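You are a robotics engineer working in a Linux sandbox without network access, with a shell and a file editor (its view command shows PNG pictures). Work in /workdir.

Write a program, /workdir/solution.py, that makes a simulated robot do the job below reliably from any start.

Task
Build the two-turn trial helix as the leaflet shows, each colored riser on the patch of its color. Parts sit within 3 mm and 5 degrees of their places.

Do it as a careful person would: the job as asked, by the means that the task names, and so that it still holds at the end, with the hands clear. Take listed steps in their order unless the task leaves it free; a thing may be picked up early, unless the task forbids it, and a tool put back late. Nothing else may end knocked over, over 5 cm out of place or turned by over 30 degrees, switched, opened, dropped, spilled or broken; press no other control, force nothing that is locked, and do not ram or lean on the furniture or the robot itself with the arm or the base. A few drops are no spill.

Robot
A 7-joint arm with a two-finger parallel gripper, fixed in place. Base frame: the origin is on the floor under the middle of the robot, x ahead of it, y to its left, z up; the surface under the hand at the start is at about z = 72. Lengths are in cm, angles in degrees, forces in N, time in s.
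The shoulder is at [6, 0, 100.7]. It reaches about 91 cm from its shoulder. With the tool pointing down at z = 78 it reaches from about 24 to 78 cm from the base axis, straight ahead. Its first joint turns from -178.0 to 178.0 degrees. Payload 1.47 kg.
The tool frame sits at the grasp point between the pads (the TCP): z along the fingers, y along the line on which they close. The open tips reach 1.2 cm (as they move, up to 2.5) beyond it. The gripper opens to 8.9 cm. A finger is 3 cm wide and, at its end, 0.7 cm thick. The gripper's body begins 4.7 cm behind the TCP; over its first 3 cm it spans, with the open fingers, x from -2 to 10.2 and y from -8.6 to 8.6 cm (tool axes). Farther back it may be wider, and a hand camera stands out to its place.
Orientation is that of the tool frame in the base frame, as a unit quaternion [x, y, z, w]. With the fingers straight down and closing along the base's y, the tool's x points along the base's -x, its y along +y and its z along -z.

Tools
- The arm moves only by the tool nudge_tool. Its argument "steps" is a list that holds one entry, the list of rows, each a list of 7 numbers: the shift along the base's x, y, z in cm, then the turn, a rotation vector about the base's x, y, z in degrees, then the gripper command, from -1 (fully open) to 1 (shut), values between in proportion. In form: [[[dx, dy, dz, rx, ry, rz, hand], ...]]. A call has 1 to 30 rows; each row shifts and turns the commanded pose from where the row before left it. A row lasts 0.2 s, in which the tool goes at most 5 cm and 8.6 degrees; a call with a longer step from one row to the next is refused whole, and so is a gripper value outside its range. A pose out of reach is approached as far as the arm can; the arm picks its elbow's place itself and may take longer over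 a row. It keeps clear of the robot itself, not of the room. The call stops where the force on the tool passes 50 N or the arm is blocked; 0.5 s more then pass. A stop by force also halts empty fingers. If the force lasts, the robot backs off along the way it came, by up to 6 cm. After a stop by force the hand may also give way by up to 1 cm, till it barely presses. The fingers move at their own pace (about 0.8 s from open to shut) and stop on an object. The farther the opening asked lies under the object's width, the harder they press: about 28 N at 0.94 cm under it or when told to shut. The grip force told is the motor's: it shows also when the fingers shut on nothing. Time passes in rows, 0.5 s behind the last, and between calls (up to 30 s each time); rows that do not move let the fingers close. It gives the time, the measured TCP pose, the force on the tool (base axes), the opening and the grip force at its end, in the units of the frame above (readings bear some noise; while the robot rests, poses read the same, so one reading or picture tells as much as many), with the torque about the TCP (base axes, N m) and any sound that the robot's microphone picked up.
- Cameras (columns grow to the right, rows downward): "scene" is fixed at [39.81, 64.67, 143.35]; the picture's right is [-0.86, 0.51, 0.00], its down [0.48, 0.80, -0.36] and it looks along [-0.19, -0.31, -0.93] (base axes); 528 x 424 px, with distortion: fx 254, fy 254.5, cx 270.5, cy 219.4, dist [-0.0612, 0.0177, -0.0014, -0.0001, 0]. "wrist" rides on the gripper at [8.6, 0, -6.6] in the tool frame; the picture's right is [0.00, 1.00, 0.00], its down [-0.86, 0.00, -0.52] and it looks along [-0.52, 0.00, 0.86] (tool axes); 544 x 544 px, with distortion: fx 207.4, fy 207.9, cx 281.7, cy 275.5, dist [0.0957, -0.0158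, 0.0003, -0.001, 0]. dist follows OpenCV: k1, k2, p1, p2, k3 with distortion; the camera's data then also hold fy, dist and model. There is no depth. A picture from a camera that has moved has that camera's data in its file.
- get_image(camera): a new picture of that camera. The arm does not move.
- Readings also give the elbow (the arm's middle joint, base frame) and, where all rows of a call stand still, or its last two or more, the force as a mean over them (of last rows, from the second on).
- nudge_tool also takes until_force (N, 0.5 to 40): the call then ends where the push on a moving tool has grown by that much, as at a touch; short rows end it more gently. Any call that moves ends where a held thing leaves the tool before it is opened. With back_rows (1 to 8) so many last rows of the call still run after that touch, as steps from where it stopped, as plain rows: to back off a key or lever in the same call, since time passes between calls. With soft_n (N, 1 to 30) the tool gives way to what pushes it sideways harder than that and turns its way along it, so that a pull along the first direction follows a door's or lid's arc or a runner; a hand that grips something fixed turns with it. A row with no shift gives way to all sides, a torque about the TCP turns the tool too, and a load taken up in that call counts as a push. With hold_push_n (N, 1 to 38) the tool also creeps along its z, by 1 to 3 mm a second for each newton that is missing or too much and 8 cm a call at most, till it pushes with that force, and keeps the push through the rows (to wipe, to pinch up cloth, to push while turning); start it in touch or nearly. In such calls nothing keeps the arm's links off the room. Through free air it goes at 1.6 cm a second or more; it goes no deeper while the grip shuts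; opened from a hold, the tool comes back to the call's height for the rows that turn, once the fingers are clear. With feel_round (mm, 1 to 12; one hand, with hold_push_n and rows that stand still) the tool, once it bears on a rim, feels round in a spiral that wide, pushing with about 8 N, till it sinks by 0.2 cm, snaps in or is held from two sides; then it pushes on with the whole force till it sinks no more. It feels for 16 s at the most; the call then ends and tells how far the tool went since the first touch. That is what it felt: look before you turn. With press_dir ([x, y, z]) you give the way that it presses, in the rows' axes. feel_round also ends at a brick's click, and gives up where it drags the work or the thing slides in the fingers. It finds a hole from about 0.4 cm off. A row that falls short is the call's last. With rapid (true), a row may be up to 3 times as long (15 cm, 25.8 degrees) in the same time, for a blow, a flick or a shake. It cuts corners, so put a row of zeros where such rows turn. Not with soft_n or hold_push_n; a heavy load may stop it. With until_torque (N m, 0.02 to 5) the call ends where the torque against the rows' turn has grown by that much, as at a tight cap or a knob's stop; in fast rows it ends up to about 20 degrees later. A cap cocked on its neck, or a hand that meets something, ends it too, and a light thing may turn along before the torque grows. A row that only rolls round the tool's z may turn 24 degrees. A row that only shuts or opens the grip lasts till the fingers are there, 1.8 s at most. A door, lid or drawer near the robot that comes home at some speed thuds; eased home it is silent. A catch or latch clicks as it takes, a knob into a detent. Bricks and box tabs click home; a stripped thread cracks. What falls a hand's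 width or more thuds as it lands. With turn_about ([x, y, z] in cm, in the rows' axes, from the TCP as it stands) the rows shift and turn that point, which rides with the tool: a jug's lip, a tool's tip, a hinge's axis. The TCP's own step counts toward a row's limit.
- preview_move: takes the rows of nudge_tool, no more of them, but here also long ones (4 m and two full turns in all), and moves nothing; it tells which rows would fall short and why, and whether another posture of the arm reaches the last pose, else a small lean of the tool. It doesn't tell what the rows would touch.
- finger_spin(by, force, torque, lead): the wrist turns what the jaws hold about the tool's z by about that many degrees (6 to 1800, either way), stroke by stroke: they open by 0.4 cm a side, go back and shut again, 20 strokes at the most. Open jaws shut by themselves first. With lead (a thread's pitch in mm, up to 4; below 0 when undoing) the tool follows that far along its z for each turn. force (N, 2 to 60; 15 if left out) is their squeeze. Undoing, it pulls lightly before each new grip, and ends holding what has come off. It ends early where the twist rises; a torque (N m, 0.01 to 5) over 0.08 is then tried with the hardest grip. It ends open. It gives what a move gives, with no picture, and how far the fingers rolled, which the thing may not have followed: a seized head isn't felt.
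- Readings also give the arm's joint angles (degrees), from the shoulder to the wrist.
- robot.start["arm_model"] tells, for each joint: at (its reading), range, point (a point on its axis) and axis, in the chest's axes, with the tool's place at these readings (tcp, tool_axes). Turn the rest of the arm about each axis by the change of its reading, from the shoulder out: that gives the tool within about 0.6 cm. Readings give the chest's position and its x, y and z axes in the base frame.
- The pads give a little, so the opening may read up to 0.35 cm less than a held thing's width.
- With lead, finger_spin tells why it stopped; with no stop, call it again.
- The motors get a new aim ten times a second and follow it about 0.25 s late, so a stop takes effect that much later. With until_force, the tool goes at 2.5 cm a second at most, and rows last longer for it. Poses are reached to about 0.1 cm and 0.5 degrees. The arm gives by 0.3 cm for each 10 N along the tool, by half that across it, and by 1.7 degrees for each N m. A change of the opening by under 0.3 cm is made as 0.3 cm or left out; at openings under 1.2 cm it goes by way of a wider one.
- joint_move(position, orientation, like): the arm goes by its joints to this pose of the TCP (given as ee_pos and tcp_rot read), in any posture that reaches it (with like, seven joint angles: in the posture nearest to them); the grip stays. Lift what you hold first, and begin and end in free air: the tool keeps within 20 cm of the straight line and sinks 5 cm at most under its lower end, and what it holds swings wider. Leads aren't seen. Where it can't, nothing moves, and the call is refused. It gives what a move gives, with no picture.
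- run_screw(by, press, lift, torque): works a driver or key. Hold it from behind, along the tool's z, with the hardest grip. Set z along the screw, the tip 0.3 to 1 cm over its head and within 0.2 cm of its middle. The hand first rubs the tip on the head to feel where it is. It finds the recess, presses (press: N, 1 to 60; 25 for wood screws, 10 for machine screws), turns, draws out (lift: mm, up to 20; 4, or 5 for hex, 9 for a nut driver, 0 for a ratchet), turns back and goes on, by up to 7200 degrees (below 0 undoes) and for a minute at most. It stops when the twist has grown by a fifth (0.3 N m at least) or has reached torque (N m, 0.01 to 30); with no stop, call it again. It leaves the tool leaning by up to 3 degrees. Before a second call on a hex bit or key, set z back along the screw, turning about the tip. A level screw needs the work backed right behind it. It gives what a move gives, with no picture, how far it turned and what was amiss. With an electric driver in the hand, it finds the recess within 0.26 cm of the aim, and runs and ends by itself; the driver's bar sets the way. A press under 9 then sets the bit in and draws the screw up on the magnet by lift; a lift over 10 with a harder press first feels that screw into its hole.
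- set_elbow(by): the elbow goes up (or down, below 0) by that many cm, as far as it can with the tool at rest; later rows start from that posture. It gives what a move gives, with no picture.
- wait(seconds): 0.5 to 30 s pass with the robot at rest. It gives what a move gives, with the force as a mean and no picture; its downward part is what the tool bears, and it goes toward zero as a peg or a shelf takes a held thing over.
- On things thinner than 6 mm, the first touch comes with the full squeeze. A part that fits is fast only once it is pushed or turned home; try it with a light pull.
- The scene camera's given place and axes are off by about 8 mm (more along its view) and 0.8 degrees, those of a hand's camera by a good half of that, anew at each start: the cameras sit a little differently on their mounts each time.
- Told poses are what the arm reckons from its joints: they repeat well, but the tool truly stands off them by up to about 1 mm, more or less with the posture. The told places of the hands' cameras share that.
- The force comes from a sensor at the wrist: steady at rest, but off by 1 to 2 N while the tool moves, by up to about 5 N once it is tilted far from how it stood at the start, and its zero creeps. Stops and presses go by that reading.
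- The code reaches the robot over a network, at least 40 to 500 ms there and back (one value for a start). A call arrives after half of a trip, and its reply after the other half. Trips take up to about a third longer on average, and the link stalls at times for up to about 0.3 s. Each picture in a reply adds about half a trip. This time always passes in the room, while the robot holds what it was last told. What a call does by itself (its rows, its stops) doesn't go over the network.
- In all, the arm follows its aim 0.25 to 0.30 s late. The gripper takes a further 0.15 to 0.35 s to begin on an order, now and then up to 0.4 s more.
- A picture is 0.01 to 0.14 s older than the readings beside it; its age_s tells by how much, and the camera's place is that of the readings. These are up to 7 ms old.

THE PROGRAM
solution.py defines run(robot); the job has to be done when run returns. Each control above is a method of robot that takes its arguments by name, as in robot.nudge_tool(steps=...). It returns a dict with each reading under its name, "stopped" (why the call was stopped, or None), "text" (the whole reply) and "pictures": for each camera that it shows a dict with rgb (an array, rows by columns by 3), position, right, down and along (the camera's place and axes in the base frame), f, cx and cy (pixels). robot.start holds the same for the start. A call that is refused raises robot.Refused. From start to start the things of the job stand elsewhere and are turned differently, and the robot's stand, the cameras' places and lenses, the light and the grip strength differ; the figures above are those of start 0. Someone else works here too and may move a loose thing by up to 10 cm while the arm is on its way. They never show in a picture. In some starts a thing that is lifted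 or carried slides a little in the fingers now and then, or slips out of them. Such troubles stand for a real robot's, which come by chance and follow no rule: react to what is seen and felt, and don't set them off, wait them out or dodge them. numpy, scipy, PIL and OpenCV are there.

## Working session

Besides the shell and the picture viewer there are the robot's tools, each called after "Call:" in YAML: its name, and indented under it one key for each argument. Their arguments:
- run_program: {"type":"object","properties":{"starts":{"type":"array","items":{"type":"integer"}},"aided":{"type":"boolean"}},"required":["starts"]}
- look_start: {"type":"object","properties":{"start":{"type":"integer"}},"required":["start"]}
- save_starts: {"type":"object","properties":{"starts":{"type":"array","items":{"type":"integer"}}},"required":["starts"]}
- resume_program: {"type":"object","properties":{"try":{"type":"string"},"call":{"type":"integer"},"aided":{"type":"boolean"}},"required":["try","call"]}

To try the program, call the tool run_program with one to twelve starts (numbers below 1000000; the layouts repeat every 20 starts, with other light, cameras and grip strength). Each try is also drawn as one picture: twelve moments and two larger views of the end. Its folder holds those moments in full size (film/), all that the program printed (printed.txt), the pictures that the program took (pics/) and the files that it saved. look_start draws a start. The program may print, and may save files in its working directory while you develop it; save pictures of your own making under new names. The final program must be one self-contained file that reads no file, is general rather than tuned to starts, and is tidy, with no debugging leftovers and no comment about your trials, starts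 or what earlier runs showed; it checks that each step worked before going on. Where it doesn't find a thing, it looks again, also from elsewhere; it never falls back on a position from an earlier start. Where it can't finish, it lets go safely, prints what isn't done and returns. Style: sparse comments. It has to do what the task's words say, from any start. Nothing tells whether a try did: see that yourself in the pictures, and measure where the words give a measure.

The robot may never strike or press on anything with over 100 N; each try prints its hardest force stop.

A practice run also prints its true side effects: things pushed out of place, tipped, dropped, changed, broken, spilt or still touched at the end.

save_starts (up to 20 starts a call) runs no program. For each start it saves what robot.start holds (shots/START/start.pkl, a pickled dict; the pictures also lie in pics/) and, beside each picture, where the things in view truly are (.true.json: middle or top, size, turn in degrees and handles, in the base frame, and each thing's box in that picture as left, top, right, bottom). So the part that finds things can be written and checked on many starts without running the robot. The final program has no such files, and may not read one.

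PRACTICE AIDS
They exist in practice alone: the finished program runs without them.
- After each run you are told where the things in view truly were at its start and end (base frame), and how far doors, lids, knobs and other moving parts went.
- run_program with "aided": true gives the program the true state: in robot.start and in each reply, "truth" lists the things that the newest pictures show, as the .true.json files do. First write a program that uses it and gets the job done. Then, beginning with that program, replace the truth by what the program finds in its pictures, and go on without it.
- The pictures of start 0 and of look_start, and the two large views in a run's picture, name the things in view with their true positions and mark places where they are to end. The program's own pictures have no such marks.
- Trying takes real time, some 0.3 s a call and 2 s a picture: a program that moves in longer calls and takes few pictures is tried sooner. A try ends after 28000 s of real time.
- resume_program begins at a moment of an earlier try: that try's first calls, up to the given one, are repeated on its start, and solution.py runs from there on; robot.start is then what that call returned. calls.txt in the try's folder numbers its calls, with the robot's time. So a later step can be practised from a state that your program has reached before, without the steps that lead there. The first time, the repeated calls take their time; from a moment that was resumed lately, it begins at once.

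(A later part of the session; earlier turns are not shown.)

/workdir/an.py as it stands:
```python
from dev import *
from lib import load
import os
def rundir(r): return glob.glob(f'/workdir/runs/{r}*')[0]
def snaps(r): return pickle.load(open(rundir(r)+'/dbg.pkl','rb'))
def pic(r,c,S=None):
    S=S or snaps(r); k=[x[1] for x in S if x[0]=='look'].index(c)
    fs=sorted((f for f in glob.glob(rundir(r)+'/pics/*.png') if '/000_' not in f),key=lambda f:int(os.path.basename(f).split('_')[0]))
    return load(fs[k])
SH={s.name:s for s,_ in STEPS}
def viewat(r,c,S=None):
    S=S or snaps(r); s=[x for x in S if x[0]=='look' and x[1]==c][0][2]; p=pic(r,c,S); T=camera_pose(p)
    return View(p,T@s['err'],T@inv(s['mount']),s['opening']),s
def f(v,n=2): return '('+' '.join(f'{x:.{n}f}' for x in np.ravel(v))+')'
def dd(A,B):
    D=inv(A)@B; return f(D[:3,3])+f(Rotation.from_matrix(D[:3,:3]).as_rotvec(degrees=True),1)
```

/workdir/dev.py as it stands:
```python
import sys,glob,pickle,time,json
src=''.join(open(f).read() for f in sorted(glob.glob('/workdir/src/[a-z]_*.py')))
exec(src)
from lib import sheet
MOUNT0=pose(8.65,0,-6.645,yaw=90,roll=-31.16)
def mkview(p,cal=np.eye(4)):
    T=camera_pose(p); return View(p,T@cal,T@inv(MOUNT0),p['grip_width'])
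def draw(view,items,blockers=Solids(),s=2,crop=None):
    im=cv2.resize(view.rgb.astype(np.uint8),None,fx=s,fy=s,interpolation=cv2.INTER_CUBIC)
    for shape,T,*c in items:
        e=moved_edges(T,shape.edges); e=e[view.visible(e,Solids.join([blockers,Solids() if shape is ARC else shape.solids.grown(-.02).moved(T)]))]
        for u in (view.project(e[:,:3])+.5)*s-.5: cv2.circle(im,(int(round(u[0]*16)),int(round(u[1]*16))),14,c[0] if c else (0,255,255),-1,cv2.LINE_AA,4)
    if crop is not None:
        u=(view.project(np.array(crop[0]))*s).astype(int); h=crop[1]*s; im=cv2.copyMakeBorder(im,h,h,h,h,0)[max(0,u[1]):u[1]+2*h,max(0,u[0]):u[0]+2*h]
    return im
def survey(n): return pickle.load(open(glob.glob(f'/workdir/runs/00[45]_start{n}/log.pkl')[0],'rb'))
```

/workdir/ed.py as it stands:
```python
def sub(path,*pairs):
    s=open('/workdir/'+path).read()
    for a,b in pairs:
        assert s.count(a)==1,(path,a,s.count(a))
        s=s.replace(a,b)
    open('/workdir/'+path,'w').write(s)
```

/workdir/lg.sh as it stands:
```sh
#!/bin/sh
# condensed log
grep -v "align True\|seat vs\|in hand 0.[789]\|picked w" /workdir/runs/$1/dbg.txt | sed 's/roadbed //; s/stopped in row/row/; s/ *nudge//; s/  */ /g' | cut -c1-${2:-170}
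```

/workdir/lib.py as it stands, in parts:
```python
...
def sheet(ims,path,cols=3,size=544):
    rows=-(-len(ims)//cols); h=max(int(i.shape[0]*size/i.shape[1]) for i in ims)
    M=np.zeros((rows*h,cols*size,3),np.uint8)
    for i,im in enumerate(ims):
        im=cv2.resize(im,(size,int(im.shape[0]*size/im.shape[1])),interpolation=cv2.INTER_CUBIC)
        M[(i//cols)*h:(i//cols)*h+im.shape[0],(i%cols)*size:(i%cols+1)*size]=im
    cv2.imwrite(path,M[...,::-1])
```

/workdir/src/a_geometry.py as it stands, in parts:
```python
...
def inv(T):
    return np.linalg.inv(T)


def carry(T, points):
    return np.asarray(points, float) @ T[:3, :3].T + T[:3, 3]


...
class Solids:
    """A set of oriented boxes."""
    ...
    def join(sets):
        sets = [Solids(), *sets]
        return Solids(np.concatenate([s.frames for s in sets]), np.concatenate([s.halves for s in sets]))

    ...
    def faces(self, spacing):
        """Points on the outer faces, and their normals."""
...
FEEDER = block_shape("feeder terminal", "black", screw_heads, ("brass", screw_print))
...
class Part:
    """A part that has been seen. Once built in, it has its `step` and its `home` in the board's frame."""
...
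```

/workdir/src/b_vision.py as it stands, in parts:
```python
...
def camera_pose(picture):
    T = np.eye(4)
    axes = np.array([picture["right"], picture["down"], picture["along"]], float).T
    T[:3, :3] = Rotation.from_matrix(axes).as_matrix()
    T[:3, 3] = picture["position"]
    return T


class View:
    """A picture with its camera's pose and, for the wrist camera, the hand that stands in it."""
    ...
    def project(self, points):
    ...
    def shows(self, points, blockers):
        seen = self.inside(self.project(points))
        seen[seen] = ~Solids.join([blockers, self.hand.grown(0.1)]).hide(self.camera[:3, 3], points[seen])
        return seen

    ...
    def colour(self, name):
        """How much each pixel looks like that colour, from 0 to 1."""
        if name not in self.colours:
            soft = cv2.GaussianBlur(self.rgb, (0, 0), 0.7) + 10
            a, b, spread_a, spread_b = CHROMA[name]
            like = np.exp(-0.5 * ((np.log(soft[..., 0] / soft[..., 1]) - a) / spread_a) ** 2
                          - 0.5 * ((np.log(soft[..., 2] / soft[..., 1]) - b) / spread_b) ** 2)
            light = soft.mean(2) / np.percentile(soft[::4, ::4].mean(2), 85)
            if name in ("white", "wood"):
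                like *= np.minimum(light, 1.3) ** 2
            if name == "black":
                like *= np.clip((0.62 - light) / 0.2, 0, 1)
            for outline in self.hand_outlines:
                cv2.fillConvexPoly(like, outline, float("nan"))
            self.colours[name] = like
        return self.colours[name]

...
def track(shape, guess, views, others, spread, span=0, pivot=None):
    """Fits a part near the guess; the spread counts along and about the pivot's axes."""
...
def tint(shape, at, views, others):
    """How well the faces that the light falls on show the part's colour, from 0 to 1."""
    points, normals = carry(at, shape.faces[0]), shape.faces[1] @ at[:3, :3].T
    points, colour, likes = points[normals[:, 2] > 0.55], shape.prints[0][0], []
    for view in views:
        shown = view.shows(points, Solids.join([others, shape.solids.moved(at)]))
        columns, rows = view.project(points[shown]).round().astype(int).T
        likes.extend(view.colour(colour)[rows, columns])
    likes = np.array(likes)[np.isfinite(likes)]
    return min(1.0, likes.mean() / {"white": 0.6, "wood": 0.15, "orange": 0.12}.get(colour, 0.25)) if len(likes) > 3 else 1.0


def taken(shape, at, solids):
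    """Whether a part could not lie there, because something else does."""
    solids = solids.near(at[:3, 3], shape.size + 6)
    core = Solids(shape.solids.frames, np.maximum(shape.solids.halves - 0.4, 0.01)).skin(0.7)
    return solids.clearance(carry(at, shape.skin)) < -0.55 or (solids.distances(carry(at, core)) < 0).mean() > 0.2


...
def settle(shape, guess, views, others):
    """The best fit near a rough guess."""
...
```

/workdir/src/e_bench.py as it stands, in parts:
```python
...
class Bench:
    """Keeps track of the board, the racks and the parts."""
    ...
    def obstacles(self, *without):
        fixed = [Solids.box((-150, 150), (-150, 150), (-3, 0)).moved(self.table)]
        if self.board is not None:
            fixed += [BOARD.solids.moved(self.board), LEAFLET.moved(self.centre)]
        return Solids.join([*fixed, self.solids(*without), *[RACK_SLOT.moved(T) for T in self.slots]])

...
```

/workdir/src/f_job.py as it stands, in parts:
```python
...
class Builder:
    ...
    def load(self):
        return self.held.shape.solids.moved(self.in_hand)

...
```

Call:
run_program:
  starts: [23,24,25,26,27,28,29,30,31,36]

```text
start 23: the program ran to its end; ended at 1070 s after 652 calls; force stops 0; side effects: none; picture: runs/015_start23/film.png
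truly, at the start (base frame, cm): helix baseboard middle [43.1, 37.5, 72.8], turned -45.0 degrees; red riser middle [35.0, 45.6, 74.3], turned 45.0 degrees; yellow riser middle [35.0, 29.4, 74.8], turned -45.0 degrees; green riser middle [51.6, 46.0, 75.4], turned -45.0 degrees; blue riser middle [51.3, 29.4, 75.9], turned 45.0 degrees; arch riser middle [2.2, 56.9, 75.2], turned -53.0 degrees; arch riser middle [14.5, 46.1, 75.5], turned -165.0 degrees; arch riser middle [50.6, 12.1, 75.5], turned 47.0 degrees; arch riser middle [55.3, 2.4, 75.2], turned -125.0 degrees; arch riser middle [63.0, 0.5, 75.5], turned 47.0 degrees; roadbed arc middle [19.5, 56.6, 74.2], turned -48.0 degrees; roadbed arc middle [62.5, 12.4, 74.2], turned -43.0 degrees; roadbed arc middle [24.0, 60.7, 74.2], turned -48.0 degrees; roadbed arc middle [66.6, 16.8, 74.2], turned -43.0 degrees; roadbed arc middle [28.5, 64.8, 74.2], turned -48.0 degrees; roadbed arc middle [70.8, 21.3, 74.2], turned -43.0 degrees
truly, at the end (base frame, cm): helix baseboard middle [43.1, 36.3, 72.8], turned -46.0 degrees; red riser middle [31.1, 36.6, 74.3], turned -1.0 degrees; yellow riser middle [42.9, 24.4, 74.8], turned 89.0 degrees; green riser middle [55.1, 36.1, 75.4], turned 179.0 degrees; blue riser middle [43.4, 48.3, 75.9], turned 89.0 degrees; arch riser middle [43.4, 48.4, 80.5], turned -91.0 degrees; arch riser middle [55.2, 36.1, 79.4], turned 178.0 degrees; arch riser middle [31.1, 36.6, 77.2], turned -1.0 degrees; arch riser middle [31.2, 36.6, 81.6], turned 179.0 degrees; arch riser middle [42.9, 24.4, 78.3], turned 89.0 degrees; roadbed arc middle [35.9, 43.9, 78.6], turned 44.0 degrees; roadbed arc middle [35.9, 44.0, 83.0], turned 44.0 degrees; roadbed arc middle [50.7, 43.6, 77.5],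 turned -46.0 degrees; roadbed arc middle [50.7, 43.6, 81.9], turned -46.0 degrees; roadbed arc middle [35.6, 29.1, 75.3], turned 134.0 degrees; roadbed arc middle [35.6, 29.1, 79.7], turned 134.0 degrees
Trying again: the blue riser is no longer in its place.
The helix is built.

start 24: the program ran to its end; ended at 943 s after 591 calls; force stops 0; side effects: none; picture: runs/015_start24/film.png
truly, at the start (base frame, cm): helix baseboard middle [49.2, 23.1, 72.8], turned -44.0 degrees; red riser middle [40.8, 31.0, 74.3], turned 46.0 degrees; yellow riser middle [41.2, 14.8, 74.8], turned -44.0 degrees; green riser middle [57.5, 31.8, 75.4], turned -44.0 degrees; blue riser middle [57.5, 15.1, 75.9], turned 46.0 degrees; arch riser middle [13.6, 41.2, 75.5], turned 45.0 degrees; arch riser middle [19.6, 35.1, 75.5], turned 45.0 degrees; arch riser middle [56.9, -0.4, 75.5], turned 45.0 degrees; arch riser middle [61.6, -6.6, 75.5], turned -67.0 degrees; arch riser middle [67.0, -14.9, 75.2], turned -142.0 degrees; roadbed arc middle [25.5, 40.9, 74.2], turned -45.0 degrees; roadbed arc middle [68.8, -0.5, 74.2], turned -45.0 degrees; roadbed arc middle [29.8, 45.2, 74.2], turned -45.0 degrees; roadbed arc middle [73.1, 3.8, 74.2], turned -45.0 degrees; roadbed arc middle [34.2, 49.5, 74.2], turned -45.0 degrees; roadbed arc middle [77.4, 8.1, 74.2], turned -45.0 degrees
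truly, at the end (base frame, cm): helix baseboard middle [49.2, 22.5, 72.8], turned -42.0 degrees; red riser middle [37.2, 21.9, 74.3], turned 3.0 degrees; yellow riser middle [49.7, 10.5, 74.8], turned 93.0 degrees; green riser middle [61.1, 23.0, 75.4], turned 2.0 degrees; blue riser middle [48.7, 34.5, 75.9], turned 93.0 degrees; arch riser middle [49.7, 10.5, 78.3], turned 92.0 degrees; arch riser middle [37.3, 21.9, 77.2], turned 4.0 degrees; arch riser middle [48.7, 34.5, 80.5], turned 93.0 degrees; arch riser middle [61.2, 23.1, 79.4], turned 2.0 degrees; arch riser middle [37.3, 22.0, 81.6], turned -176.0 degrees; roadbed arc middle [57.0, 15.5, 80.8], turned -132.0 degrees; roadbed arc middle [41.5, 29.6, 83.0], turned 48.0 degrees; roadbed arc middle [42.2, 14.8, 79.7], turned 137.0 degrees; roadbed arc middle [56.3, 30.3, 81.9], turned -43.0 degrees; roadbed arc middle [56.9, 15.4, 76.4], turned -132.0 degrees; roadbed arc middle [56.3, 30.3, 77.5], turned -43.0 degrees
The helix is built.

start 25: the program ran to its end; ended at 1259 s after 736 calls; force stops 0; side effects: none; picture: runs/015_start25/film.png
truly, at the start (base frame, cm): helix baseboard middle [38.9, 33.5, 72.8], turned -43.0 degrees; red riser middle [30.4, 41.3, 74.3], turned 47.0 degrees; yellow riser middle [31.1, 25.1, 74.8], turned -43.0 degrees; green riser middle [47.0, 42.4, 75.4], turned -43.0 degrees; blue riser middle [47.3, 25.7, 75.9], turned 47.0 degrees; arch riser middle [9.9, 68.3, 74.9], turned -137.0 degrees; arch riser middle [5.7, 52.9, 75.5], turned -45.0 degrees; arch riser middle [44.6, 8.8, 75.5], turned -59.0 degrees; arch riser middle [52.0, 1.0, 75.5], turned 7.0 degrees; arch riser middle [57.9, -5.8, 75.2], turned 54.0 degrees; roadbed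 arc middle [15.8, 52.5, 74.2], turned -45.0 degrees; roadbed arc middle [58.2, 10.1, 74.2], turned -45.0 degrees; roadbed arc middle [20.1, 56.8, 74.2], turned -45.0 degrees; roadbed arc middle [62.5, 14.4, 74.2], turned -45.0 degrees; roadbed arc middle [24.4, 61.2, 74.2], turned -45.0 degrees; roadbed arc middle [66.8, 18.7, 74.2], turned -45.0 degrees
truly, at the end (base frame, cm): helix baseboard middle [38.4, 32.2, 72.8], turned -42.0 degrees; red riser middle [26.4, 31.7, 74.3], turned 2.0 degrees; yellow riser middle [39.0, 20.1, 74.8], turned 92.0 degrees; green riser middle [50.4, 32.7, 75.4], turned 2.0 degrees; blue riser middle [37.9, 44.2, 75.9], turned 92.0 degrees; arch riser middle [9.9, 68.3, 74.9], turned -137.0 degrees; arch riser middle [5.7, 52.9, 75.5], turned -45.0 degrees; arch riser middle [44.6, 8.8, 75.5], turned -59.0 degrees; arch riser middle [52.0, 1.0, 75.5], turned 7.0 degrees; arch riser middle [57.9, -5.8, 75.2], turned 54.0 degrees; roadbed arc middle [45.6, 39.9, 77.5], turned -43.0 degrees; roadbed arc middle [58.2, 10.1, 74.2], turned -45.0 degrees; roadbed arc middle [46.2, 25.0, 76.4], turned -132.0 degrees; roadbed arc middle [62.5, 14.4, 74.2], turned -45.0 degrees; roadbed arc middle [24.4, 61.2, 74.2], turned -45.0 degrees; roadbed arc middle [66.8, 18.7, 74.2], turned -45.0 degrees
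Trying again: the feeder terminal is no longer in its place.
Trying again: the feeder terminal is no longer in its place.
Trying again: the feeder terminal is no longer in its place.
Trying again: the feeder terminal is no longer in its place.
Trying again: the feeder terminal is no longer in its place.
Trying again: the feeder terminal is no longer in its place.
Trying again: the feeder terminal is no longer in its place.
Trying again: the feeder terminal is no longer in its place.
Trying again: the feeder terminal is no longer in its place.
Trying again: the feeder terminal is no longer in its place.
Trying again: the feeder terminal is no longer in its place.
Trying again: the feeder terminal is no longer in its place.
Trying again: the feeder terminal is no longer in its place.
Trying again: the feeder terminal is no longer in its place.
Stopped: one step has failed too often.
Not built in: feeder terminal (part 8), arch riser (part 9), roadbed arc (part 10), arch riser (part 11), arch riser (part 12), arch riser (part 13), roadbed arc (part 14), roadbed arc (part 15), roadbed arc (part 16), arch riser (part 17), roadbed arc (part 18), track bumper (part 19).

start 26: the program ran to its end; ended at 1025 s after 598 calls; force stops 0; side effects: none; picture: runs/015_start26/film.png
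truly, at the start (base frame, cm): helix baseboard middle [50.3, 23.3, 72.8], turned -44.0 degrees; red riser middle [42.1, 31.4, 74.3], turned 46.0 degrees; yellow riser middle [42.3, 15.1, 74.8], turned -44.0 degrees; green riser middle [58.7, 31.9, 75.4], turned -44.0 degrees; blue riser middle [58.5, 15.3, 75.9], turned 46.0 degrees; arch riser middle [12.9, 42.2, 75.5], turned 48.0 degrees; arch riser middle [20.5, 36.1, 75.5], turned 45.0 degrees; arch riser middle [56.6, -2.3, 75.5], turned 142.0 degrees; arch riser middle [62.3, -7.2, 75.5], turned 44.0 degrees; arch riser middle [68.2, -13.3, 75.5], turned 44.0 degrees; roadbed arc middle [26.4, 41.9, 74.2], turned -45.0 degrees; roadbed arc middle [68.3, -1.5, 74.2], turned -46.0 degrees; roadbed arc middle [30.7, 46.3, 74.2], turned -45.0 degrees; roadbed arc middle [72.6, 2.8, 74.2], turned -46.0 degrees; roadbed arc middle [35.0, 50.6, 74.2], turned -45.0 degrees; roadbed arc middle [77.0, 7.0, 74.2], turned -46.0 degrees
truly, at the end (base frame, cm): helix baseboard middle [50.5, 22.4, 72.8], turned -46.0 degrees; red riser middle [38.4, 22.6, 74.3], turned -1.0 degrees; yellow riser middle [50.2, 10.4, 74.8], turned 88.0 degrees; green riser middle [62.5, 22.0, 75.4], turned -1.0 degrees; blue riser middle [50.7, 34.3, 75.9], turned 89.0 degrees; arch riser middle [62.5, 22.1, 79.4], turned -2.0 degrees; arch riser middle [38.5, 22.7, 77.2], turned -1.0 degrees; arch riser middle [50.2, 10.4, 78.3], turned -92.0 degrees; arch riser middle [50.8, 34.3, 80.5], turned 89.0 degrees; arch riser middle [38.5, 22.7, 81.6], turned -2.0 degrees; roadbed arc middle [43.2, 29.9, 78.6], turned 44.0 degrees; roadbed arc middle [42.9, 15.1, 75.3], turned 134.0 degrees; roadbed arc middle [58.1, 29.5, 77.5], turned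 -46.0 degrees; roadbed arc middle [57.7, 14.7, 76.4], turned -136.0 degrees; roadbed arc middle [43.3, 30.0, 83.0], turned 44.0 degrees; roadbed arc middle [42.9, 15.1, 79.7], turned 134.0 degrees
Trying again: the arch riser is no longer in its place.
The helix is built.

start 27: the program ran to its end; ended at 1177 s after 625 calls; force stops 0; side effects: none; picture: runs/015_start27/film.png
truly, at the start (base frame, cm): helix baseboard middle [47.8, 33.9, 72.8], turned -47.0 degrees; red riser middle [39.9, 42.2, 74.3], turned 43.0 degrees; yellow riser middle [39.4, 26.0, 74.8], turned -47.0 degrees; green riser middle [56.5, 42.1, 75.4], turned -47.0 degrees; blue riser middle [55.6, 25.5, 75.9], turned 43.0 degrees; arch riser middle [9.9, 64.2, 75.2], turned -17.0 degrees; arch riser middle [5.2, 54.1, 75.2], turned -23.0 degrees; arch riser middle [53.4, 10.3, 75.5], turned 45.0 degrees; arch riser middle [57.1, 2.7, 75.5], turned -61.0 degrees; arch riser middle [66.0, -2.3, 75.5], turned 108.0 degrees; roadbed arc middle [21.4, 53.4, 74.2], turned -45.0 degrees; roadbed arc middle [65.3, 10.1, 74.2], turned -45.0 degrees; roadbed arc middle [25.7, 57.7, 74.2], turned -45.0 degrees; roadbed arc middle [69.6, 14.4, 74.2], turned -45.0 degrees; roadbed arc middle [30.0, 62.1, 74.2], turned -45.0 degrees; roadbed arc middle [73.9, 18.8, 74.2], turned -45.0 degrees
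truly, at the end (base frame, cm): helix baseboard middle [47.9, 32.4, 72.8], turned -48.0 degrees; yellow riser middle [47.2, 20.4, 74.8], turned 86.0 degrees; green riser middle [59.9, 31.7, 75.4], turned -3.0 degrees; blue riser middle [48.6, 44.3, 75.9], turned 87.0 degrees; arch riser middle [36.0, 33.2, 81.6], turned -3.0 degrees; arch riser middle [48.7, 44.4, 80.5], turned -93.0 degrees; arch riser middle [35.9, 33.1, 77.2], turned -3.0 degrees; arch riser middle [47.2, 20.4, 78.3], turned 86.0 degrees; arch riser middle [60.0, 31.7, 79.4], turned 176.0 degrees; roadbed arc middle [41.0, 40.3, 83.0], turned 41.0 degrees; roadbed arc middle [40.9, 40.3, 78.6], turned 41.0 degrees; roadbed arc middle [55.8, 39.4, 81.9], turned -48.0 degrees; roadbed arc middle [55.8, 39.4, 77.5], turned -48.0 degrees; roadbed arc middle [40.1, 25.4, 79.7], turned 131.0 degrees; roadbed arc middle [40.1, 25.4, 75.3], turned 131.0 degrees; roadbed arc middle [54.9, 24.6, 80.8], turned -139.0 degrees
Trying again: the part has slipped out of the fingers.
The helix is built.

start 28: the program ran to its end; ended at 849 s after 572 calls; force stops 0; side effects: none; picture: runs/015_start28/film.png
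truly, at the start (base frame, cm): helix baseboard middle [51.0, 29.6, 72.8], turned -134.0 degrees; red riser middle [59.0, 37.9, 74.3], turned -44.0 degrees; yellow riser middle [42.7, 37.5, 74.8], turned -134.0 degrees; green riser middle [59.7, 21.3, 75.4], turned -134.0 degrees; blue riser middle [43.1, 21.2, 75.9], turned -44.0 degrees; arch riser middle [10.5, 44.4, 75.5], turned 46.0 degrees; arch riser middle [16.6, 38.5, 75.5], turned 46.0 degrees; arch riser middle [51.6, 1.2, 75.5], turned -48.0 degrees; arch riser middle [59.4, -2.8, 75.5], turned 45.0 degrees; arch riser middle [65.4, -8.8, 75.5], turned 45.0 degrees; roadbed arc middle [22.4, 44.4, 74.2], turned -44.0 degrees; roadbed arc middle [65.3, 3.1, 74.2], turned -45.0 degrees; roadbed arc middle [26.7, 48.8, 74.2], turned -44.0 degrees; roadbed arc middle [69.6, 7.4, 74.2], turned -45.0 degrees; roadbed arc middle [30.9, 53.1, 74.2], turned -44.0 degrees; roadbed arc middle [73.9, 11.7, 74.2], turned -45.0 degrees
truly, at the end (base frame, cm): helix baseboard middle [51.0, 29.4, 72.8], turned -133.0 degrees; red riser middle [50.7, 41.4, 74.3], turned 92.0 degrees; yellow riser middle [39.1, 29.1, 74.8], turned -178.0 degrees; green riser middle [51.3, 17.4, 75.4], turned -88.0 degrees; blue riser middle [63.0, 29.7, 75.9], turned 1.0 degrees; arch riser middle [51.4, 17.4, 79.4], turned 92.0 degrees; arch riser middle [50.7, 41.4, 77.2], turned 92.0 degrees; arch riser middle [39.0, 29.0, 78.3], turned 2.0 degrees; arch riser middle [63.0, 29.7, 80.5], turned 2.0 degrees; arch riser middle [50.7, 41.5, 81.6], turned 92.0 degrees; roadbed arc middle [58.2, 37.0, 83.0], turned -44.0 degrees; roadbed arc middle [43.9, 21.8, 76.4], turned 136.0 degrees; roadbed arc middle [58.6, 22.2, 81.9],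 turned -133.0 degrees; roadbed arc middle [43.4, 36.6, 79.7], turned 47.0 degrees; roadbed arc middle [43.9, 21.8, 80.8], turned 137.0 degrees; roadbed arc middle [58.6, 22.2, 77.5], turned -134.0 degrees
The helix is built.

start 29: the program ran to its end; ended at 1027 s after 572 calls; force stops 0; side effects: none; picture: runs/015_start29/film.png
truly, at the start (base frame, cm): helix baseboard middle [48.0, 33.4, 72.8], turned 46.0 degrees; red riser middle [40.1, 25.1, 74.3], turned 136.0 degrees; yellow riser middle [56.4, 25.5, 74.8], turned 46.0 degrees; green riser middle [39.3, 41.7, 75.4], turned 46.0 degrees; blue riser middle [55.9, 41.8, 75.9], turned 136.0 degrees; arch riser middle [10.7, 56.7, 75.2], turned -13.0 degrees; arch riser middle [19.9, 46.4, 75.2], turned -117.0 degrees; arch riser middle [58.1, 12.3, 75.5], turned 42.0 degrees; arch riser middle [62.4, 6.9, 75.5], turned -120.0 degrees; arch riser middle [69.6, -0.3, 75.5], turned 42.0 degrees; roadbed arc middle [28.6, 55.8, 74.2], turned -46.0 degrees; roadbed arc middle [70.0, 11.6, 74.2], turned -48.0 degrees; roadbed arc middle [33.0, 60.1, 74.2], turned -46.0 degrees; roadbed arc middle [74.5, 15.7, 74.2], turned -48.0 degrees; roadbed arc middle [37.4, 64.3, 74.2], turned -46.0 degrees; roadbed arc middle [79.0, 19.8, 74.2], turned -48.0 degrees
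truly, at the end (base frame, cm): helix baseboard middle [47.5, 32.0, 72.8], turned 47.0 degrees; red riser middle [47.9, 20.0, 74.3], turned -88.0 degrees; yellow riser middle [59.5, 32.4, 74.8], turned 2.0 degrees; green riser middle [47.1, 44.0, 75.4], turned 92.0 degrees; blue riser middle [35.5, 31.6, 75.9], turned -178.0 degrees; arch riser middle [47.8, 20.0, 81.6], turned -88.0 degrees; arch riser middle [35.5, 31.6, 80.5], turned -178.0 degrees; arch riser middle [47.1, 44.0, 79.4], turned 93.0 degrees; arch riser middle [59.5, 32.4, 78.3], turned -178.0 degrees; arch riser middle [47.9, 20.0, 77.2], turned 92.0 degrees; roadbed arc middle [55.2, 24.8, 75.3], turned -133.0 degrees; roadbed arc middle [39.8, 39.1, 77.5], turned 47.0 degrees; roadbed arc middle [40.3, 24.3, 78.6], turned 137.0 degrees; roadbed arc middle [54.6, 39.7, 76.4], turned -43.0 degrees; roadbed arc middle [55.1, 24.8, 79.7], turned -133.0 degrees; roadbed arc middle [54.6, 39.7, 80.8], turned -43.0 degrees
The helix is built.

start 30: the program ran to its end; ended at 927 s after 615 calls; force stops 0; side effects: none; picture: runs/015_start30/film.png
truly, at the start (base frame, cm): helix baseboard middle [51.0, 29.9, 72.8], turned -45.0 degrees; red riser middle [42.9, 38.0, 74.3], turned 45.0 degrees; yellow riser middle [42.8, 21.8, 74.8], turned -45.0 degrees; green riser middle [59.5, 38.3, 75.4], turned -45.0 degrees; blue riser middle [59.1, 21.7, 75.9], turned 45.0 degrees; arch riser middle [24.6, 33.0, 75.5], turned -47.0 degrees; arch riser middle [20.1, 42.1, 75.5], turned 43.0 degrees; arch riser middle [56.9, 6.7, 75.5], turned 45.0 degrees; arch riser middle [62.9, 0.7, 75.5], turned 45.0 degrees; arch riser middle [66.3, -8.1, 75.2], turned 73.0 degrees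; roadbed arc middle [26.2, 47.7, 74.2], turned -47.0 degrees; roadbed arc middle [68.8, 6.6, 74.2], turned -45.0 degrees; roadbed arc middle [30.7, 51.9, 74.2], turned -47.0 degrees; roadbed arc middle [73.1, 10.9, 74.2], turned -45.0 degrees; roadbed arc middle [35.1, 56.0, 74.2], turned -47.0 degrees; roadbed arc middle [77.4, 15.2, 74.2], turned -45.0 degrees
truly, at the end (base frame, cm): helix baseboard middle [51.1, 29.2, 72.8], turned -47.0 degrees; red riser middle [39.1, 29.7, 74.3], turned -3.0 degrees; yellow riser middle [50.6, 17.2, 74.8], turned 88.0 degrees; green riser middle [63.1, 28.6, 75.4], turned -2.0 degrees; blue riser middle [51.6, 41.1, 75.9], turned 88.0 degrees; arch riser middle [51.6, 41.1, 80.5], turned -92.0 degrees; arch riser middle [39.1, 29.6, 77.2], turned -3.0 degrees; arch riser middle [50.6, 17.2, 78.3], turned 88.0 degrees; arch riser middle [63.1, 28.7, 79.4], turned -2.0 degrees; arch riser middle [39.0, 29.6, 81.6], turned -3.0 degrees; roadbed arc middle [43.9, 36.8, 83.0], turned 43.0 degrees; roadbed arc middle [43.9, 36.8, 78.6], turned 43.0 degrees; roadbed arc middle [58.8, 36.3, 81.9], turned -47.0 degrees; roadbed arc middle [58.8, 36.3, 77.5], turned -47.0 degrees; roadbed arc middle [58.2, 21.4, 76.4], turned -138.0 degrees; roadbed arc middle [43.4, 22.0, 79.7], turned 133.0 degrees
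Trying again: the part has slipped out of the fingers.
The helix is built.

start 31: the program ran to its end; ended at 1406 s after 662 calls; force stops 0; side effects: none; picture: runs/015_start31/film.png
truly, at the start (base frame, cm): helix baseboard middle [46.7, 33.9, 72.8], turned -45.0 degrees; red riser middle [38.5, 42.1, 74.3], turned 45.0 degrees; yellow riser middle [38.5, 25.8, 74.8], turned -45.0 degrees; green riser middle [55.2, 42.4, 75.4], turned -45.0 degrees; blue riser middle [54.8, 25.8, 75.9], turned 45.0 degrees; arch riser middle [11.2, 62.8, 75.2], turned 21.0 degrees; arch riser middle [11.5, 46.4, 75.5], turned 92.0 degrees; arch riser middle [53.4, 10.3, 75.5], turned 45.0 degrees; arch riser middle [59.4, 4.2, 75.5], turned 45.0 degrees; arch riser middle [62.2, -3.7, 75.5], turned -24.0 degrees; roadbed arc middle [21.6, 51.6, 74.2], turned -46.0 degrees; roadbed arc middle [65.3, 10.1, 74.2], turned -45.0 degrees; roadbed arc middle [25.9, 55.9, 74.2], turned -46.0 degrees; roadbed arc middle [69.6, 14.4, 74.2], turned -45.0 degrees; roadbed arc middle [30.3, 60.1, 74.2], turned -46.0 degrees; roadbed arc middle [73.9, 18.7, 74.2], turned -45.0 degrees
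truly, at the end (base frame, cm): helix baseboard middle [46.7, 33.1, 72.8], turned -45.0 degrees; red riser middle [34.8, 33.2, 74.3], turned 0.0 degrees; yellow riser middle [46.7, 21.1, 74.8], turned 90.0 degrees; green riser middle [58.8, 33.0, 75.4], turned 0.0 degrees; blue riser middle [46.8, 45.1, 75.9], turned 89.0 degrees; arch riser middle [11.2, 62.8, 75.2], turned 21.0 degrees; arch riser middle [11.5, 46.4, 75.5], turned 92.0 degrees; arch riser middle [53.4, 10.3, 75.5], turned 45.0 degrees; arch riser middle [59.4, 4.2, 75.5], turned 45.0 degrees; arch riser middle [62.2, -3.7, 75.5], turned -24.0 degrees; roadbed arc middle [54.2, 25.6, 76.4], turned -135.0 degrees; roadbed arc middle [65.3, 10.1, 74.2], turned -45.0 degrees; roadbed arc middle [25.9, 55.9, 74.2], turned -46.0 degrees; roadbed arc middle [69.6, 14.4, 74.2], turned -45.0 degrees; roadbed arc middle [54.3, 40.5, 77.5], turned -45.0 degrees; roadbed arc middle [73.9, 18.7, 74.2], turned -45.0 degrees
Trying again: the feeder terminal is no longer in its place.
Trying again: the feeder terminal is no longer in its place.
Trying again: the feeder terminal is no longer in its place.
Trying again: the feeder terminal is no longer in its place.
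Trying again: the feeder terminal is no longer in its place.
Trying again: the feeder terminal is no longer in its place.
Trying again: the feeder terminal is no longer in its place.
Trying again: the feeder terminal is no longer in its place.
Trying again: the feeder terminal is no longer in its place.
Trying again: the feeder terminal is no longer in its place.
Trying again: the feeder terminal is no longer in its place.
Trying again: the feeder terminal is no longer in its place.
Trying again: the feeder terminal is no longer in its place.
Trying again: the feeder terminal is no longer in its place.
Stopped: one step has failed too often.
Not built in: feeder terminal (part 8), arch riser (part 9), roadbed arc (part 10), arch riser (part 11), arch riser (part 12), arch riser (part 13), roadbed arc (part 14), roadbed arc (part 15), roadbed arc (part 16), arch riser (part 17), roadbed arc (part 18), track bumper (part 19).

start 36: the program ran to its end; ended at 1009 s after 613 calls; force stops 0; side effects: none; picture: runs/015_start36/film.png
truly, at the start (base frame, cm): helix baseboard middle [50.2, 37.5, 72.8], turned -45.0 degrees; red riser middle [42.1, 45.6, 74.3], turned 45.0 degrees; yellow riser middle [42.1, 29.4, 74.8], turned -45.0 degrees; green riser middle [58.7, 46.0, 75.4], turned -45.0 degrees; blue riser middle [58.3, 29.4, 75.9], turned 45.0 degrees; arch riser middle [12.5, 60.0, 75.2], turned -93.0 degrees; arch riser middle [19.0, 48.9, 75.5], turned -100.0 degrees; arch riser middle [56.8, 13.6, 75.5], turned 44.0 degrees; arch riser middle [62.8, 7.5, 75.5], turned 44.0 degrees; arch riser middle [67.3, -1.0, 75.5], turned -68.0 degrees; roadbed arc middle [27.8, 57.0, 74.2], turned -45.0 degrees; roadbed arc middle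 [68.7, 13.3, 74.2], turned -46.0 degrees; roadbed arc middle [32.1, 61.3, 74.2], turned -45.0 degrees; roadbed arc middle [73.1, 17.6, 74.2], turned -46.0 degrees; roadbed arc middle [36.4, 65.6, 74.2], turned -45.0 degrees; roadbed arc middle [77.4, 21.8, 74.2], turned -46.0 degrees
truly, at the end (base frame, cm): helix baseboard middle [50.2, 37.5, 72.8], turned -45.0 degrees; yellow riser middle [50.2, 25.5, 74.8], turned 90.0 degrees; green riser middle [62.2, 37.5, 75.4], turned 0.0 degrees; blue riser middle [50.2, 49.6, 75.9], turned 90.0 degrees; arch riser middle [38.2, 37.6, 81.6], turned -180.0 degrees; arch riser middle [38.2, 37.5, 77.2], turned -180.0 degrees; arch riser middle [50.2, 25.6, 78.3], turned 90.0 degrees; arch riser middle [62.2, 37.5, 79.4], turned 0.0 degrees; arch riser middle [50.2, 49.6, 80.5], turned -90.0 degrees; roadbed arc middle [57.6, 30.0, 76.4], turned -135.0 degrees; roadbed arc middle [57.6, 30.1, 80.8], turned -135.0 degrees; roadbed arc middle [42.8, 30.1, 75.3], turned 135.0 degrees; roadbed arc middle [42.8, 30.2, 79.7], turned 135.0 degrees; roadbed arc middle [57.6, 45.0, 77.5], turned -46.0 degrees; roadbed arc middle [42.8, 45.0, 78.6], turned 45.0 degrees; roadbed arc middle [42.8, 45.0, 83.0], turned 45.0 degrees
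Trying again: the fingers missed the arch riser.
Trying again: the arch riser is no longer in its place.
The helix is built.
```

```bash
cd /workdir; for s in 25 31; do ./lg.sh 015_start$s 150 | grep -A11 -m1 "step 7 feeder"; grep "survey\|calibrate" runs/015_start$s/dbg.txt | cut -c1-140; done; for d in runs/015_*; do tail -1 $d/dbg.txt | cut -c1-100; done
```

```text
[234 372s] === step 7 feeder terminal
[241 382s] !!! inspect the feeder terminal is no longer in its place
[242 383s] search (-13.9 42.5 2.1)
[266 420s] RECOGNISE feeder terminal 0.79/549 (-13.9 42.5 1.5) up (0.01 -0.01 1.00)
[266 420s] === step 7 feeder terminal
[275 448s] !!! inspect the feeder terminal is no longer in its place
[276 450s] search (-13.9 42.5 2.2)
[300 487s] RECOGNISE feeder terminal 0.83/568 (-13.9 42.5 1.5) up (0.01 -0.03 1.00)
[300 487s] === step 7 feeder terminal
[309 514s] !!! inspect the feeder terminal is no longer in its place
[310 516s] search (-13.9 42.5 2.2)
[334 552s] RECOGNISE feeder terminal 0.83/566 (-13.9 42.5 1.5) up (0.01 -0.02 1.00)
[ 18    38s] calibrate True (0.26 -0.22 0.38)(-0.2 -0.2 0.2) board (39.00 33.51 72.87)
[ 49    73s] calibrate True (0.27 -0.19 0.32)(-0.2 -0.0 -0.2) board (39.03 33.51 72.94)
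[ 49    73s] survey: missing [] slots 8
[234 462s] === step 7 feeder terminal
[242 476s] !!! inspect the feeder terminal is no longer in its place
[243 479s] search (-15.1 42.5 2.1)
[264 514s] RECOGNISE feeder terminal 0.82/590 (-15.0 42.5 1.5) up (-0.01 0.03 1.00)
[264 514s] === step 7 feeder terminal
[273 547s] !!! inspect the feeder terminal is no longer in its place
[274 549s] search (-15.0 42.5 2.2)
[293 583s] RECOGNISE feeder terminal 0.82/588 (-15.0 42.5 1.5) up (-0.01 0.03 1.00)
[293 583s] === step 7 feeder terminal
[302 616s] !!! inspect the feeder terminal is no longer in its place
[303 618s] search (-15.0 42.5 2.2)
[322 652s] RECOGNISE feeder terminal 0.81/590 (-15.0 42.5 1.5) up (0.01 -0.02 1.00)
[ 18    43s] calibrate True (0.07 -0.07 -0.81)(0.3 -0.3 0.1) board (46.55 33.93 72.82)
[ 50    94s] calibrate True (0.04 -0.07 -0.89)(0.2 -0.2 0.0) board (46.58 33.94 72.90)
[ 50    94s] survey: missing [] slots 8
[652  1070s] open [] real 1132 cpu 107
[591   943s] open [] real 1117 cpu 65
[684  1259s] open [7, 8, 9, 10, 11, 12, 13, 14, 15, 16, 17, 18] real 1300 cpu 209
[598  1025s] open [] real 1142 cpu 85
[625  1177s] open [] real 1267 cpu 89
[572   849s] open [] real 991 cpu 63
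[571  1027s] open [] real 1150 cpu 87
[615   927s] open [] real 1083 cpu 90
[636  1406s] open [7, 8, 9, 10, 11, 12, 13, 14, 15, 16, 17, 18] real 1283 cpu 215
[613  1009s] open [] real 1082 cpu 86
```

```bash
cd /workdir && export OMP_NUM_THREADS=1 OPENBLAS_NUM_THREADS=1; cat > t_a.py <<'E'
from an import *
ims=[]
for r,c in (('015_start25',241),('015_start31',242)):
    S=snaps(r); ls=[x[1] for x in S if x[0]=='look' and x[1]<=c][-2:]
    vs=[viewat(r,k,S) for k in ls]; s=vs[0][1]; views=[v for v,_ in vs]
    parts=[Part(SH[n],at) for n,at,_,_ in s['parts']]; p=[q for q in parts if q.shape is FEEDER][0]
    others=Solids.join([q.solids for q in parts if q is not p])
    fo=settle(FEEDER,p.at,views,others); raw=track(FEEDER,p.at,views,others,(.1,.1,.06,.8,.8,1.2),6)
    b=Bench(None); b.board,b.table,b.slots,b.parts=s['board'],s['table'],s['slots'],parts
    print(r,ls,fo.score,fo.count,dd(p.at,fo.at),'raw',raw.score,raw.count,dd(p.at,raw.at),'tint',tint(FEEDER,raw.at,views,others),'taken',taken(FEEDER,fo.at,b.obstacles(p)))
    ims+=[draw(v,[(FEEDER,fo.at)],s=3,crop=(p.middle,90)) for v in views]
sheet(ims,'v/sv.png',4,400)
E
python3 t_a.py
```

```text
015_start25 [238, 241] 0.2254485527295268 214 (-0.11 0.37 -0.41)(17.5 -0.7 -16.7) raw 0.7528423904377862 211 (-0.05 -0.12 0.06)(0.2 -0.2 -0.2) tint 0.28780863 taken False
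015_start31 [239, 242] 0.3053261817816234 207 (-0.12 0.37 -0.06)(2.2 0.7 -19.9) raw 0.8294214840038903 214 (-0.00 -0.11 0.02)(-0.2 0.0 -0.0) tint 0.3097776 taken False
```

View /workdir/v/sv.png

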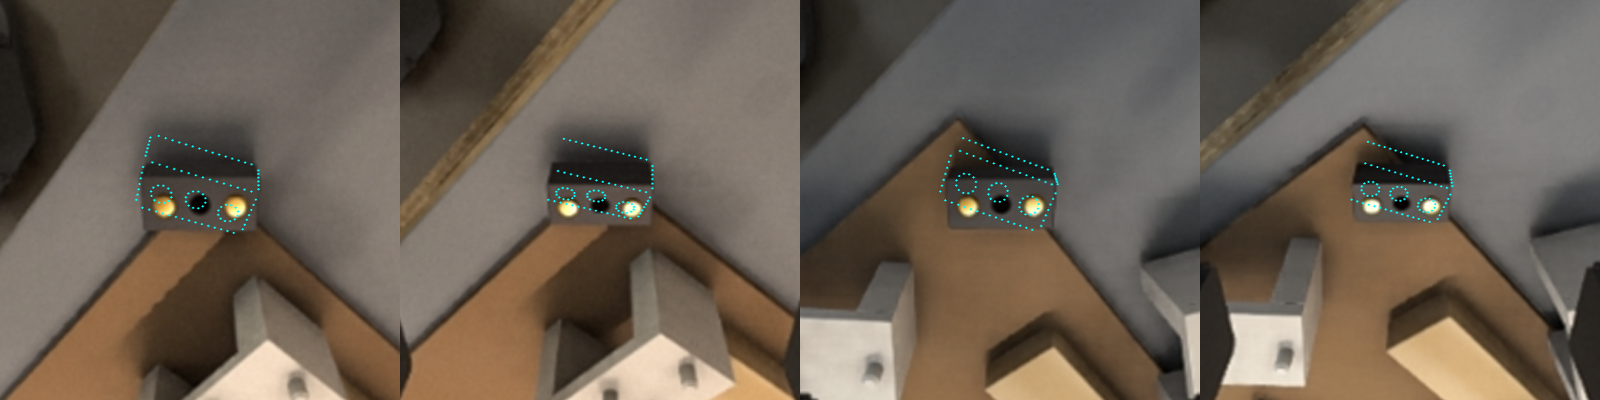

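```bash
cd /workdir && export OMP_NUM_THREADS=1 OPENBLAS_NUM_THREADS=1; cat > t_tint.py <<'E'
from an import *
out=[]
for r in sys.argv[2:]:
    S=snaps(r); looks=[x for x in S if x[0]=='look']
    fs=sorted((f for f in glob.glob(rundir(r)+'/pics/*.png') if '/000_' not in f),key=lambda f:int(os.path.basename(f).split('_')[0]))
    first=[x for x in looks if x[2]['parts']][0][2]['parts']
    for k,x in enumerate(looks):
        s=x[2]
        if k<4 or k>=len(fs): continue
        P=s['parts'] or first
        if any(h for *_,h in P): continue
        p=load(fs[k]); T=camera_pose(p); v=View(p,T@s['err'],T@inv(s['mount']),s['opening'])
        parts=[Part(SH[n],at) for n,at,_,_ in P]; allS=Solids.join([q.solids for q in parts])
        soft=cv2.GaussianBlur(v.rgb,(0,0),.7)+10; ref=np.percentile(soft[::4,::4].mean(2),85)
        for q,(_,_,st,_) in zip(parts,P):
            if np.linalg.norm(q.middle-T[:3,3])>30: continue
            pts,nr=carry(q.at,q.shape.faces[0]),q.shape.faces[1]@q.at[:3,:3].T; pts=pts[nr[:,2]>.55]
            sh=v.shows(pts,allS)
            if sh.mean()<.6: continue
            c,rw=v.project(pts[sh]).round().astype(int).T; col=q.shape.prints[0][0]; px=soft[rw,c]
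            out.append((r,x[1],col,np.nanmean(v.colour(col)[rw,c]),np.median(px.mean(1))/ref,np.median(np.log(px[:,0]/px[:,1])),np.median(np.log(px[:,2]/px[:,1])),ref,st is None))
pickle.dump(out,open(sys.argv[1],'wb'))
E
python3 t_tint.py v/ta.pkl 015_start2{3,4,5,6,7} & python3 t_tint.py v/tb.pkl 015_start{28,29,30,31,36}; wait; python3 - <<'E'
import pickle,numpy as np
o=pickle.load(open('v/ta.pkl','rb'))+pickle.load(open('v/tb.pkl','rb'))
np.set_printoptions(precision=2,suppress=True,linewidth=200)
for c in ('red','yellow','green','blue','white','wood','orange','black'):
    a=np.array([x[3:8] for x in o if x[2]==c and np.isfinite(x[3])]); print(c,len(a),*[n+str(np.percentile(a[:,i],[2,10,50,90,98])) for i,n in enumerate(('like','light','a','b'))])
for r in sorted({x[0] for x in o}):
    print(r,*[c+' %.2f'%np.nanpercentile([x[3] for x in o if x[2]==c and x[0]==r],10) for c in ('red','yellow','green','blue','white','wood','orange','black')])
E
```

```text
red 95 like[0.43 0.57 0.9  0.96 0.98] light[0.47 0.49 0.58 0.69 0.75] a[0.72 0.81 1.   1.13 1.22] b[-0.24 -0.23 -0.18 -0.13 -0.1 ]
yellow 105 like[0.51 0.65 0.91 0.97 0.98] light[0.61 0.66 0.8  0.91 0.97] a[0.14 0.18 0.22 0.33 0.39] b[-1.44 -1.37 -1.25 -1.08 -0.83]
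green 88 like[0.47 0.66 0.86 0.97 0.99] light[0.45 0.49 0.6  0.67 0.73] a[-0.59 -0.57 -0.47 -0.34 -0.25] b[-0.54 -0.51 -0.47 -0.4  -0.37]
blue 74 like[0.63 0.71 0.91 0.97 0.98] light[0.5  0.54 0.63 0.8  0.84] a[-0.42 -0.37 -0.31 -0.19 -0.14] b[0.38 0.41 0.44 0.49 0.55]
white 675 like[0.49 0.87 1.31 1.58 1.61] light[0.89 1.06 1.2  1.51 1.66] a[0.01 0.04 0.05 0.11 0.22] b[-0.16 -0.13 -0.11 -0.07 -0.05]
wood 962 like[0.15 0.22 0.33 0.47 0.56] light[0.41 0.51 0.62 0.74 0.85] a[0.1  0.11 0.13 0.3  0.32] b[-0.27 -0.25 -0.2  -0.15 -0.12]
orange 207 like[0.12 0.18 0.34 0.56 0.76] light[0.63 0.7  0.84 1.06 1.32] a[0.31 0.37 0.48 0.63 0.76] b[-0.68 -0.54 -0.38 -0.29 -0.23]
black 116 like[0.01 0.01 0.23 0.75 0.79] light[0.16 0.27 0.53 0.69 0.69] a[0.04 0.05 0.08 0.15 0.23] b[-0.19 -0.12 -0.08 -0.03 -0.  ]
015_start23 red 0.66 yellow 0.70 green 0.70 blue 0.87 white 1.12 wood 0.25 orange 0.13 black 0.32
015_start24 red 0.87 yellow 0.82 green 0.74 blue 0.87 white 1.11 wood 0.23 orange 0.18 black 0.51
015_start25 red 0.68 yellow 0.78 green 0.63 blue 0.74 white 1.34 wood 0.28 orange 0.20 black 0.01
015_start26 red 0.62 yellow 0.91 green 0.73 blue 0.87 white 1.06 wood 0.28 orange 0.23 black 0.63
015_start27 red 0.83 yellow 0.90 green 0.68 blue 0.73 white 0.98 wood 0.25 orange 0.19 black 0.38
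015_start28 red 0.41 yellow 0.49 green 0.78 blue 0.83 white 0.97 wood 0.22 orange 0.21 black 0.69
015_start29 red 0.78 yellow 0.78 green 0.80 blue 0.68 white 0.80 wood 0.21 orange 0.15 black 0.61
015_start30 red 0.53 yellow 0.64 green 0.39 blue 0.57 white 0.47 wood 0.19 orange 0.43 black 0.15
015_start31 red 0.77 yellow 0.88 green 0.68 blue 0.80 white 1.07 wood 0.23 orange 0.17 black 0.02
015_start36 red 0.76 yellow 0.86 green 0.61 blue 0.80 white 0.93 wood 0.29 orange 0.23 black 0.51
```

```bash
cd /workdir && python3 - <<'E'
from ed import sub
sub('src/b_vision.py',
("like *= np.clip((0.62 - light) / 0.2, 0, 1)","like *= np.clip(1.4 - 1.2 * light, 0, 1)"),
('''    return min(1.0, likes.mean() / {"white": 0.6, "wood": 0.15, "orange": 0.12}.get(colour, 0.25)) if len(likes) > 3 else 1.0
''','''    enough = {"white": 0.5, "wood": 0.12, "orange": 0.09}.get(colour, 0.25)
    return min(1.0, likes.mean() / enough) if len(likes) > 3 else 1.0
'''))
E
for s in 23 26 27 30 36; do echo "--- $s"; ./lg.sh 015_start$s 140 | grep -B3 -A7 '!!!' | cut -d']' -f2 | head -24; done
```

```text
--- 23
 confirm (-0.01 -0.00 -0.01)(-0.0 -0.1 -0.6) 0.84/70
 === step 1 yellow riser
 review gone [('blue riser', None, '(-0.0 -11.5 0.9)')
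 !!! inspect the blue riser is no longer in its place
 search (-0.0 -11.5 5.6)
 RECOGNISE blue riser 0.83/489 (-0.9 -12.2 3.2) up (-0.01 0.00 1.00)
 === step 1 yellow riser
 inspect 0.87 (0.06 -0.01 0.00)(-0.0 -0.1 0.1) lean 0.2 at (-12.3 -0.5 0.8)
 hold yellow 0.7 (0.0 0.0 1.2) leans 0 0 w 4.0 
 inserted (0.03 0.00 -0.05)(-0.0 -0.3 0.3)
 confirm (-0.03 0.01 -0.03)(-0.0 -0.0 0.2) 0.84/76
--- 26
 inserted (0.01 -0.05 -0.04)(-0.1 0.3 0.1)
 confirm (0.00 -0.05 -0.02)(-0.1 0.0 -0.0) 0.81/157
 === step 16 arch riser
 !!! inspect the arch riser is no longer in its place
 search (-13.6 -38.4 5.0)
 RECOGNISE arch riser 0.83/595 (-13.2 -35.4 2.8) up (0.00 0.00 1.00)
 === step 16 arch riser
 inspect 0.95 (0.01 0.00 -0.02)(-0.1 0.1 -0.1) lean 0.1 at (-13.2 -35.4 0.6)
 hold arch r 0.1 (0.0 0.0 2.6) leans 0 0 w 4.0 
 13 F (1.0 -0.2 1.2) w 3.96 z 84.55 row 8: touch 
 3 F (1.3 -0.1 1.4) w 3.96 z 83.71 row 3: it sank and bears again, or is held from two sides 
--- 27
 inspect 0.96 (0.04 0.06 -0.01)(0.1 -0.0 -0.5) lean 0.2 at (-11.5 -38.8 0.6)
 hold arch r 0.1 (0.0 0.0 2.6) leans 0 0 w 4.0 
 14 F (-0.2 0.3 0.1) w 2.62 z 85.02 row 10: the held thing left the tool 
 !!! insert the part has slipped out of the fingers
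 search (4.5 -17.8 8.0)
 RECOGNISE arch riser 0.90/490 (1.4 -26.9 2.8) up (-0.00 -0.00 1.00)
 === step 11 arch riser
 inspect 0.93 (0.05 0.04 -0.01)(-0.1 -0.1 -0.1) lean 0.1 at (1.4 -26.8 0.6)
 hold arch r 0.1 (0.0 0.0 2.6) leans 0 0 w 4.0 
 inserted (-0.02 -0.02 -0.02)(-0.0 -0.1 0.0)
 confirm (0.01 -0.03 -0.02)(0.1 -0.1 -0.1) 0.92/86
--- 30
 inspect 0.87 (0.04 -0.03 -0.00)(-0.0 -0.0 0.1) lean 0.1 at (-3.5 30.0 1.2)
 hold roadbe 0.1 (-0.1 0.0 0.4) leans 0 0 w 4.1 
 2 F (-0.1 0.2 0.0) w 2.84 z 78.6 row 2: the held thing left the tool 
 !!! pick the part has slipped out of the fingers
 search (-3.5 30.1 3.8)
 RECOGNISE arc 0.84/1092 (-4.9 29.8 2.2) up (-0.00 -0.00 1.00)
 === step 17 arc
 inspect 0.88 (0.01 -0.04 0.04)(0.1 0.1 -0.0) lean 0.4 at (-3.5 29.8 1.2)
 hold roadbe 0.1 (-0.1 0.0 0.4) leans 0 0 w 4.1 
 20 F (0.0 0.2 0.6) w 3.99 z 86.09 row 10: touch 
 3 F (3.1 1.1 7.2) w 3.99 z 84.82 
--- 36
 === step 11 arch riser
 inspect 0.96 (-0.04 -0.01 0.02)(0.0 0.1 0.1) lean 0.4 at (-12.4 -30.1 0.6)
 hold arch r 0.1 (-0.0 0.0 2.6) leans 0 0 w 4.0 
 !!! pick the fingers missed the arch riser
 === step 11 arch riser
 review gone [('arch riser', None, '(-12.4 -30.1 0.6)')
 !!! inspect the arch riser is no longer in its place
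 search (-12.3 -30.1 5.0)
 RECOGNISE arch riser 0.83/582 (-12.4 -22.1 2.8) up (0.00 -0.00 1.00)
 === step 11 arch riser
 inspect 0.86 (-0.05 0.01 -0.01)(-0.0 0.2 -0.2) lean 0.2 at (-12.4 -22.1 0.6)
 hold arch r 0.1 (0.0 0.0 2.6) leans 0 0 w 4.0 
 inserted (-0.04 0.00 0.02)(0.0 0.0 -0.1)
 confirm (0.05 0.01 -0.02)(0.0 0.0 0.0) 0.86/86
```

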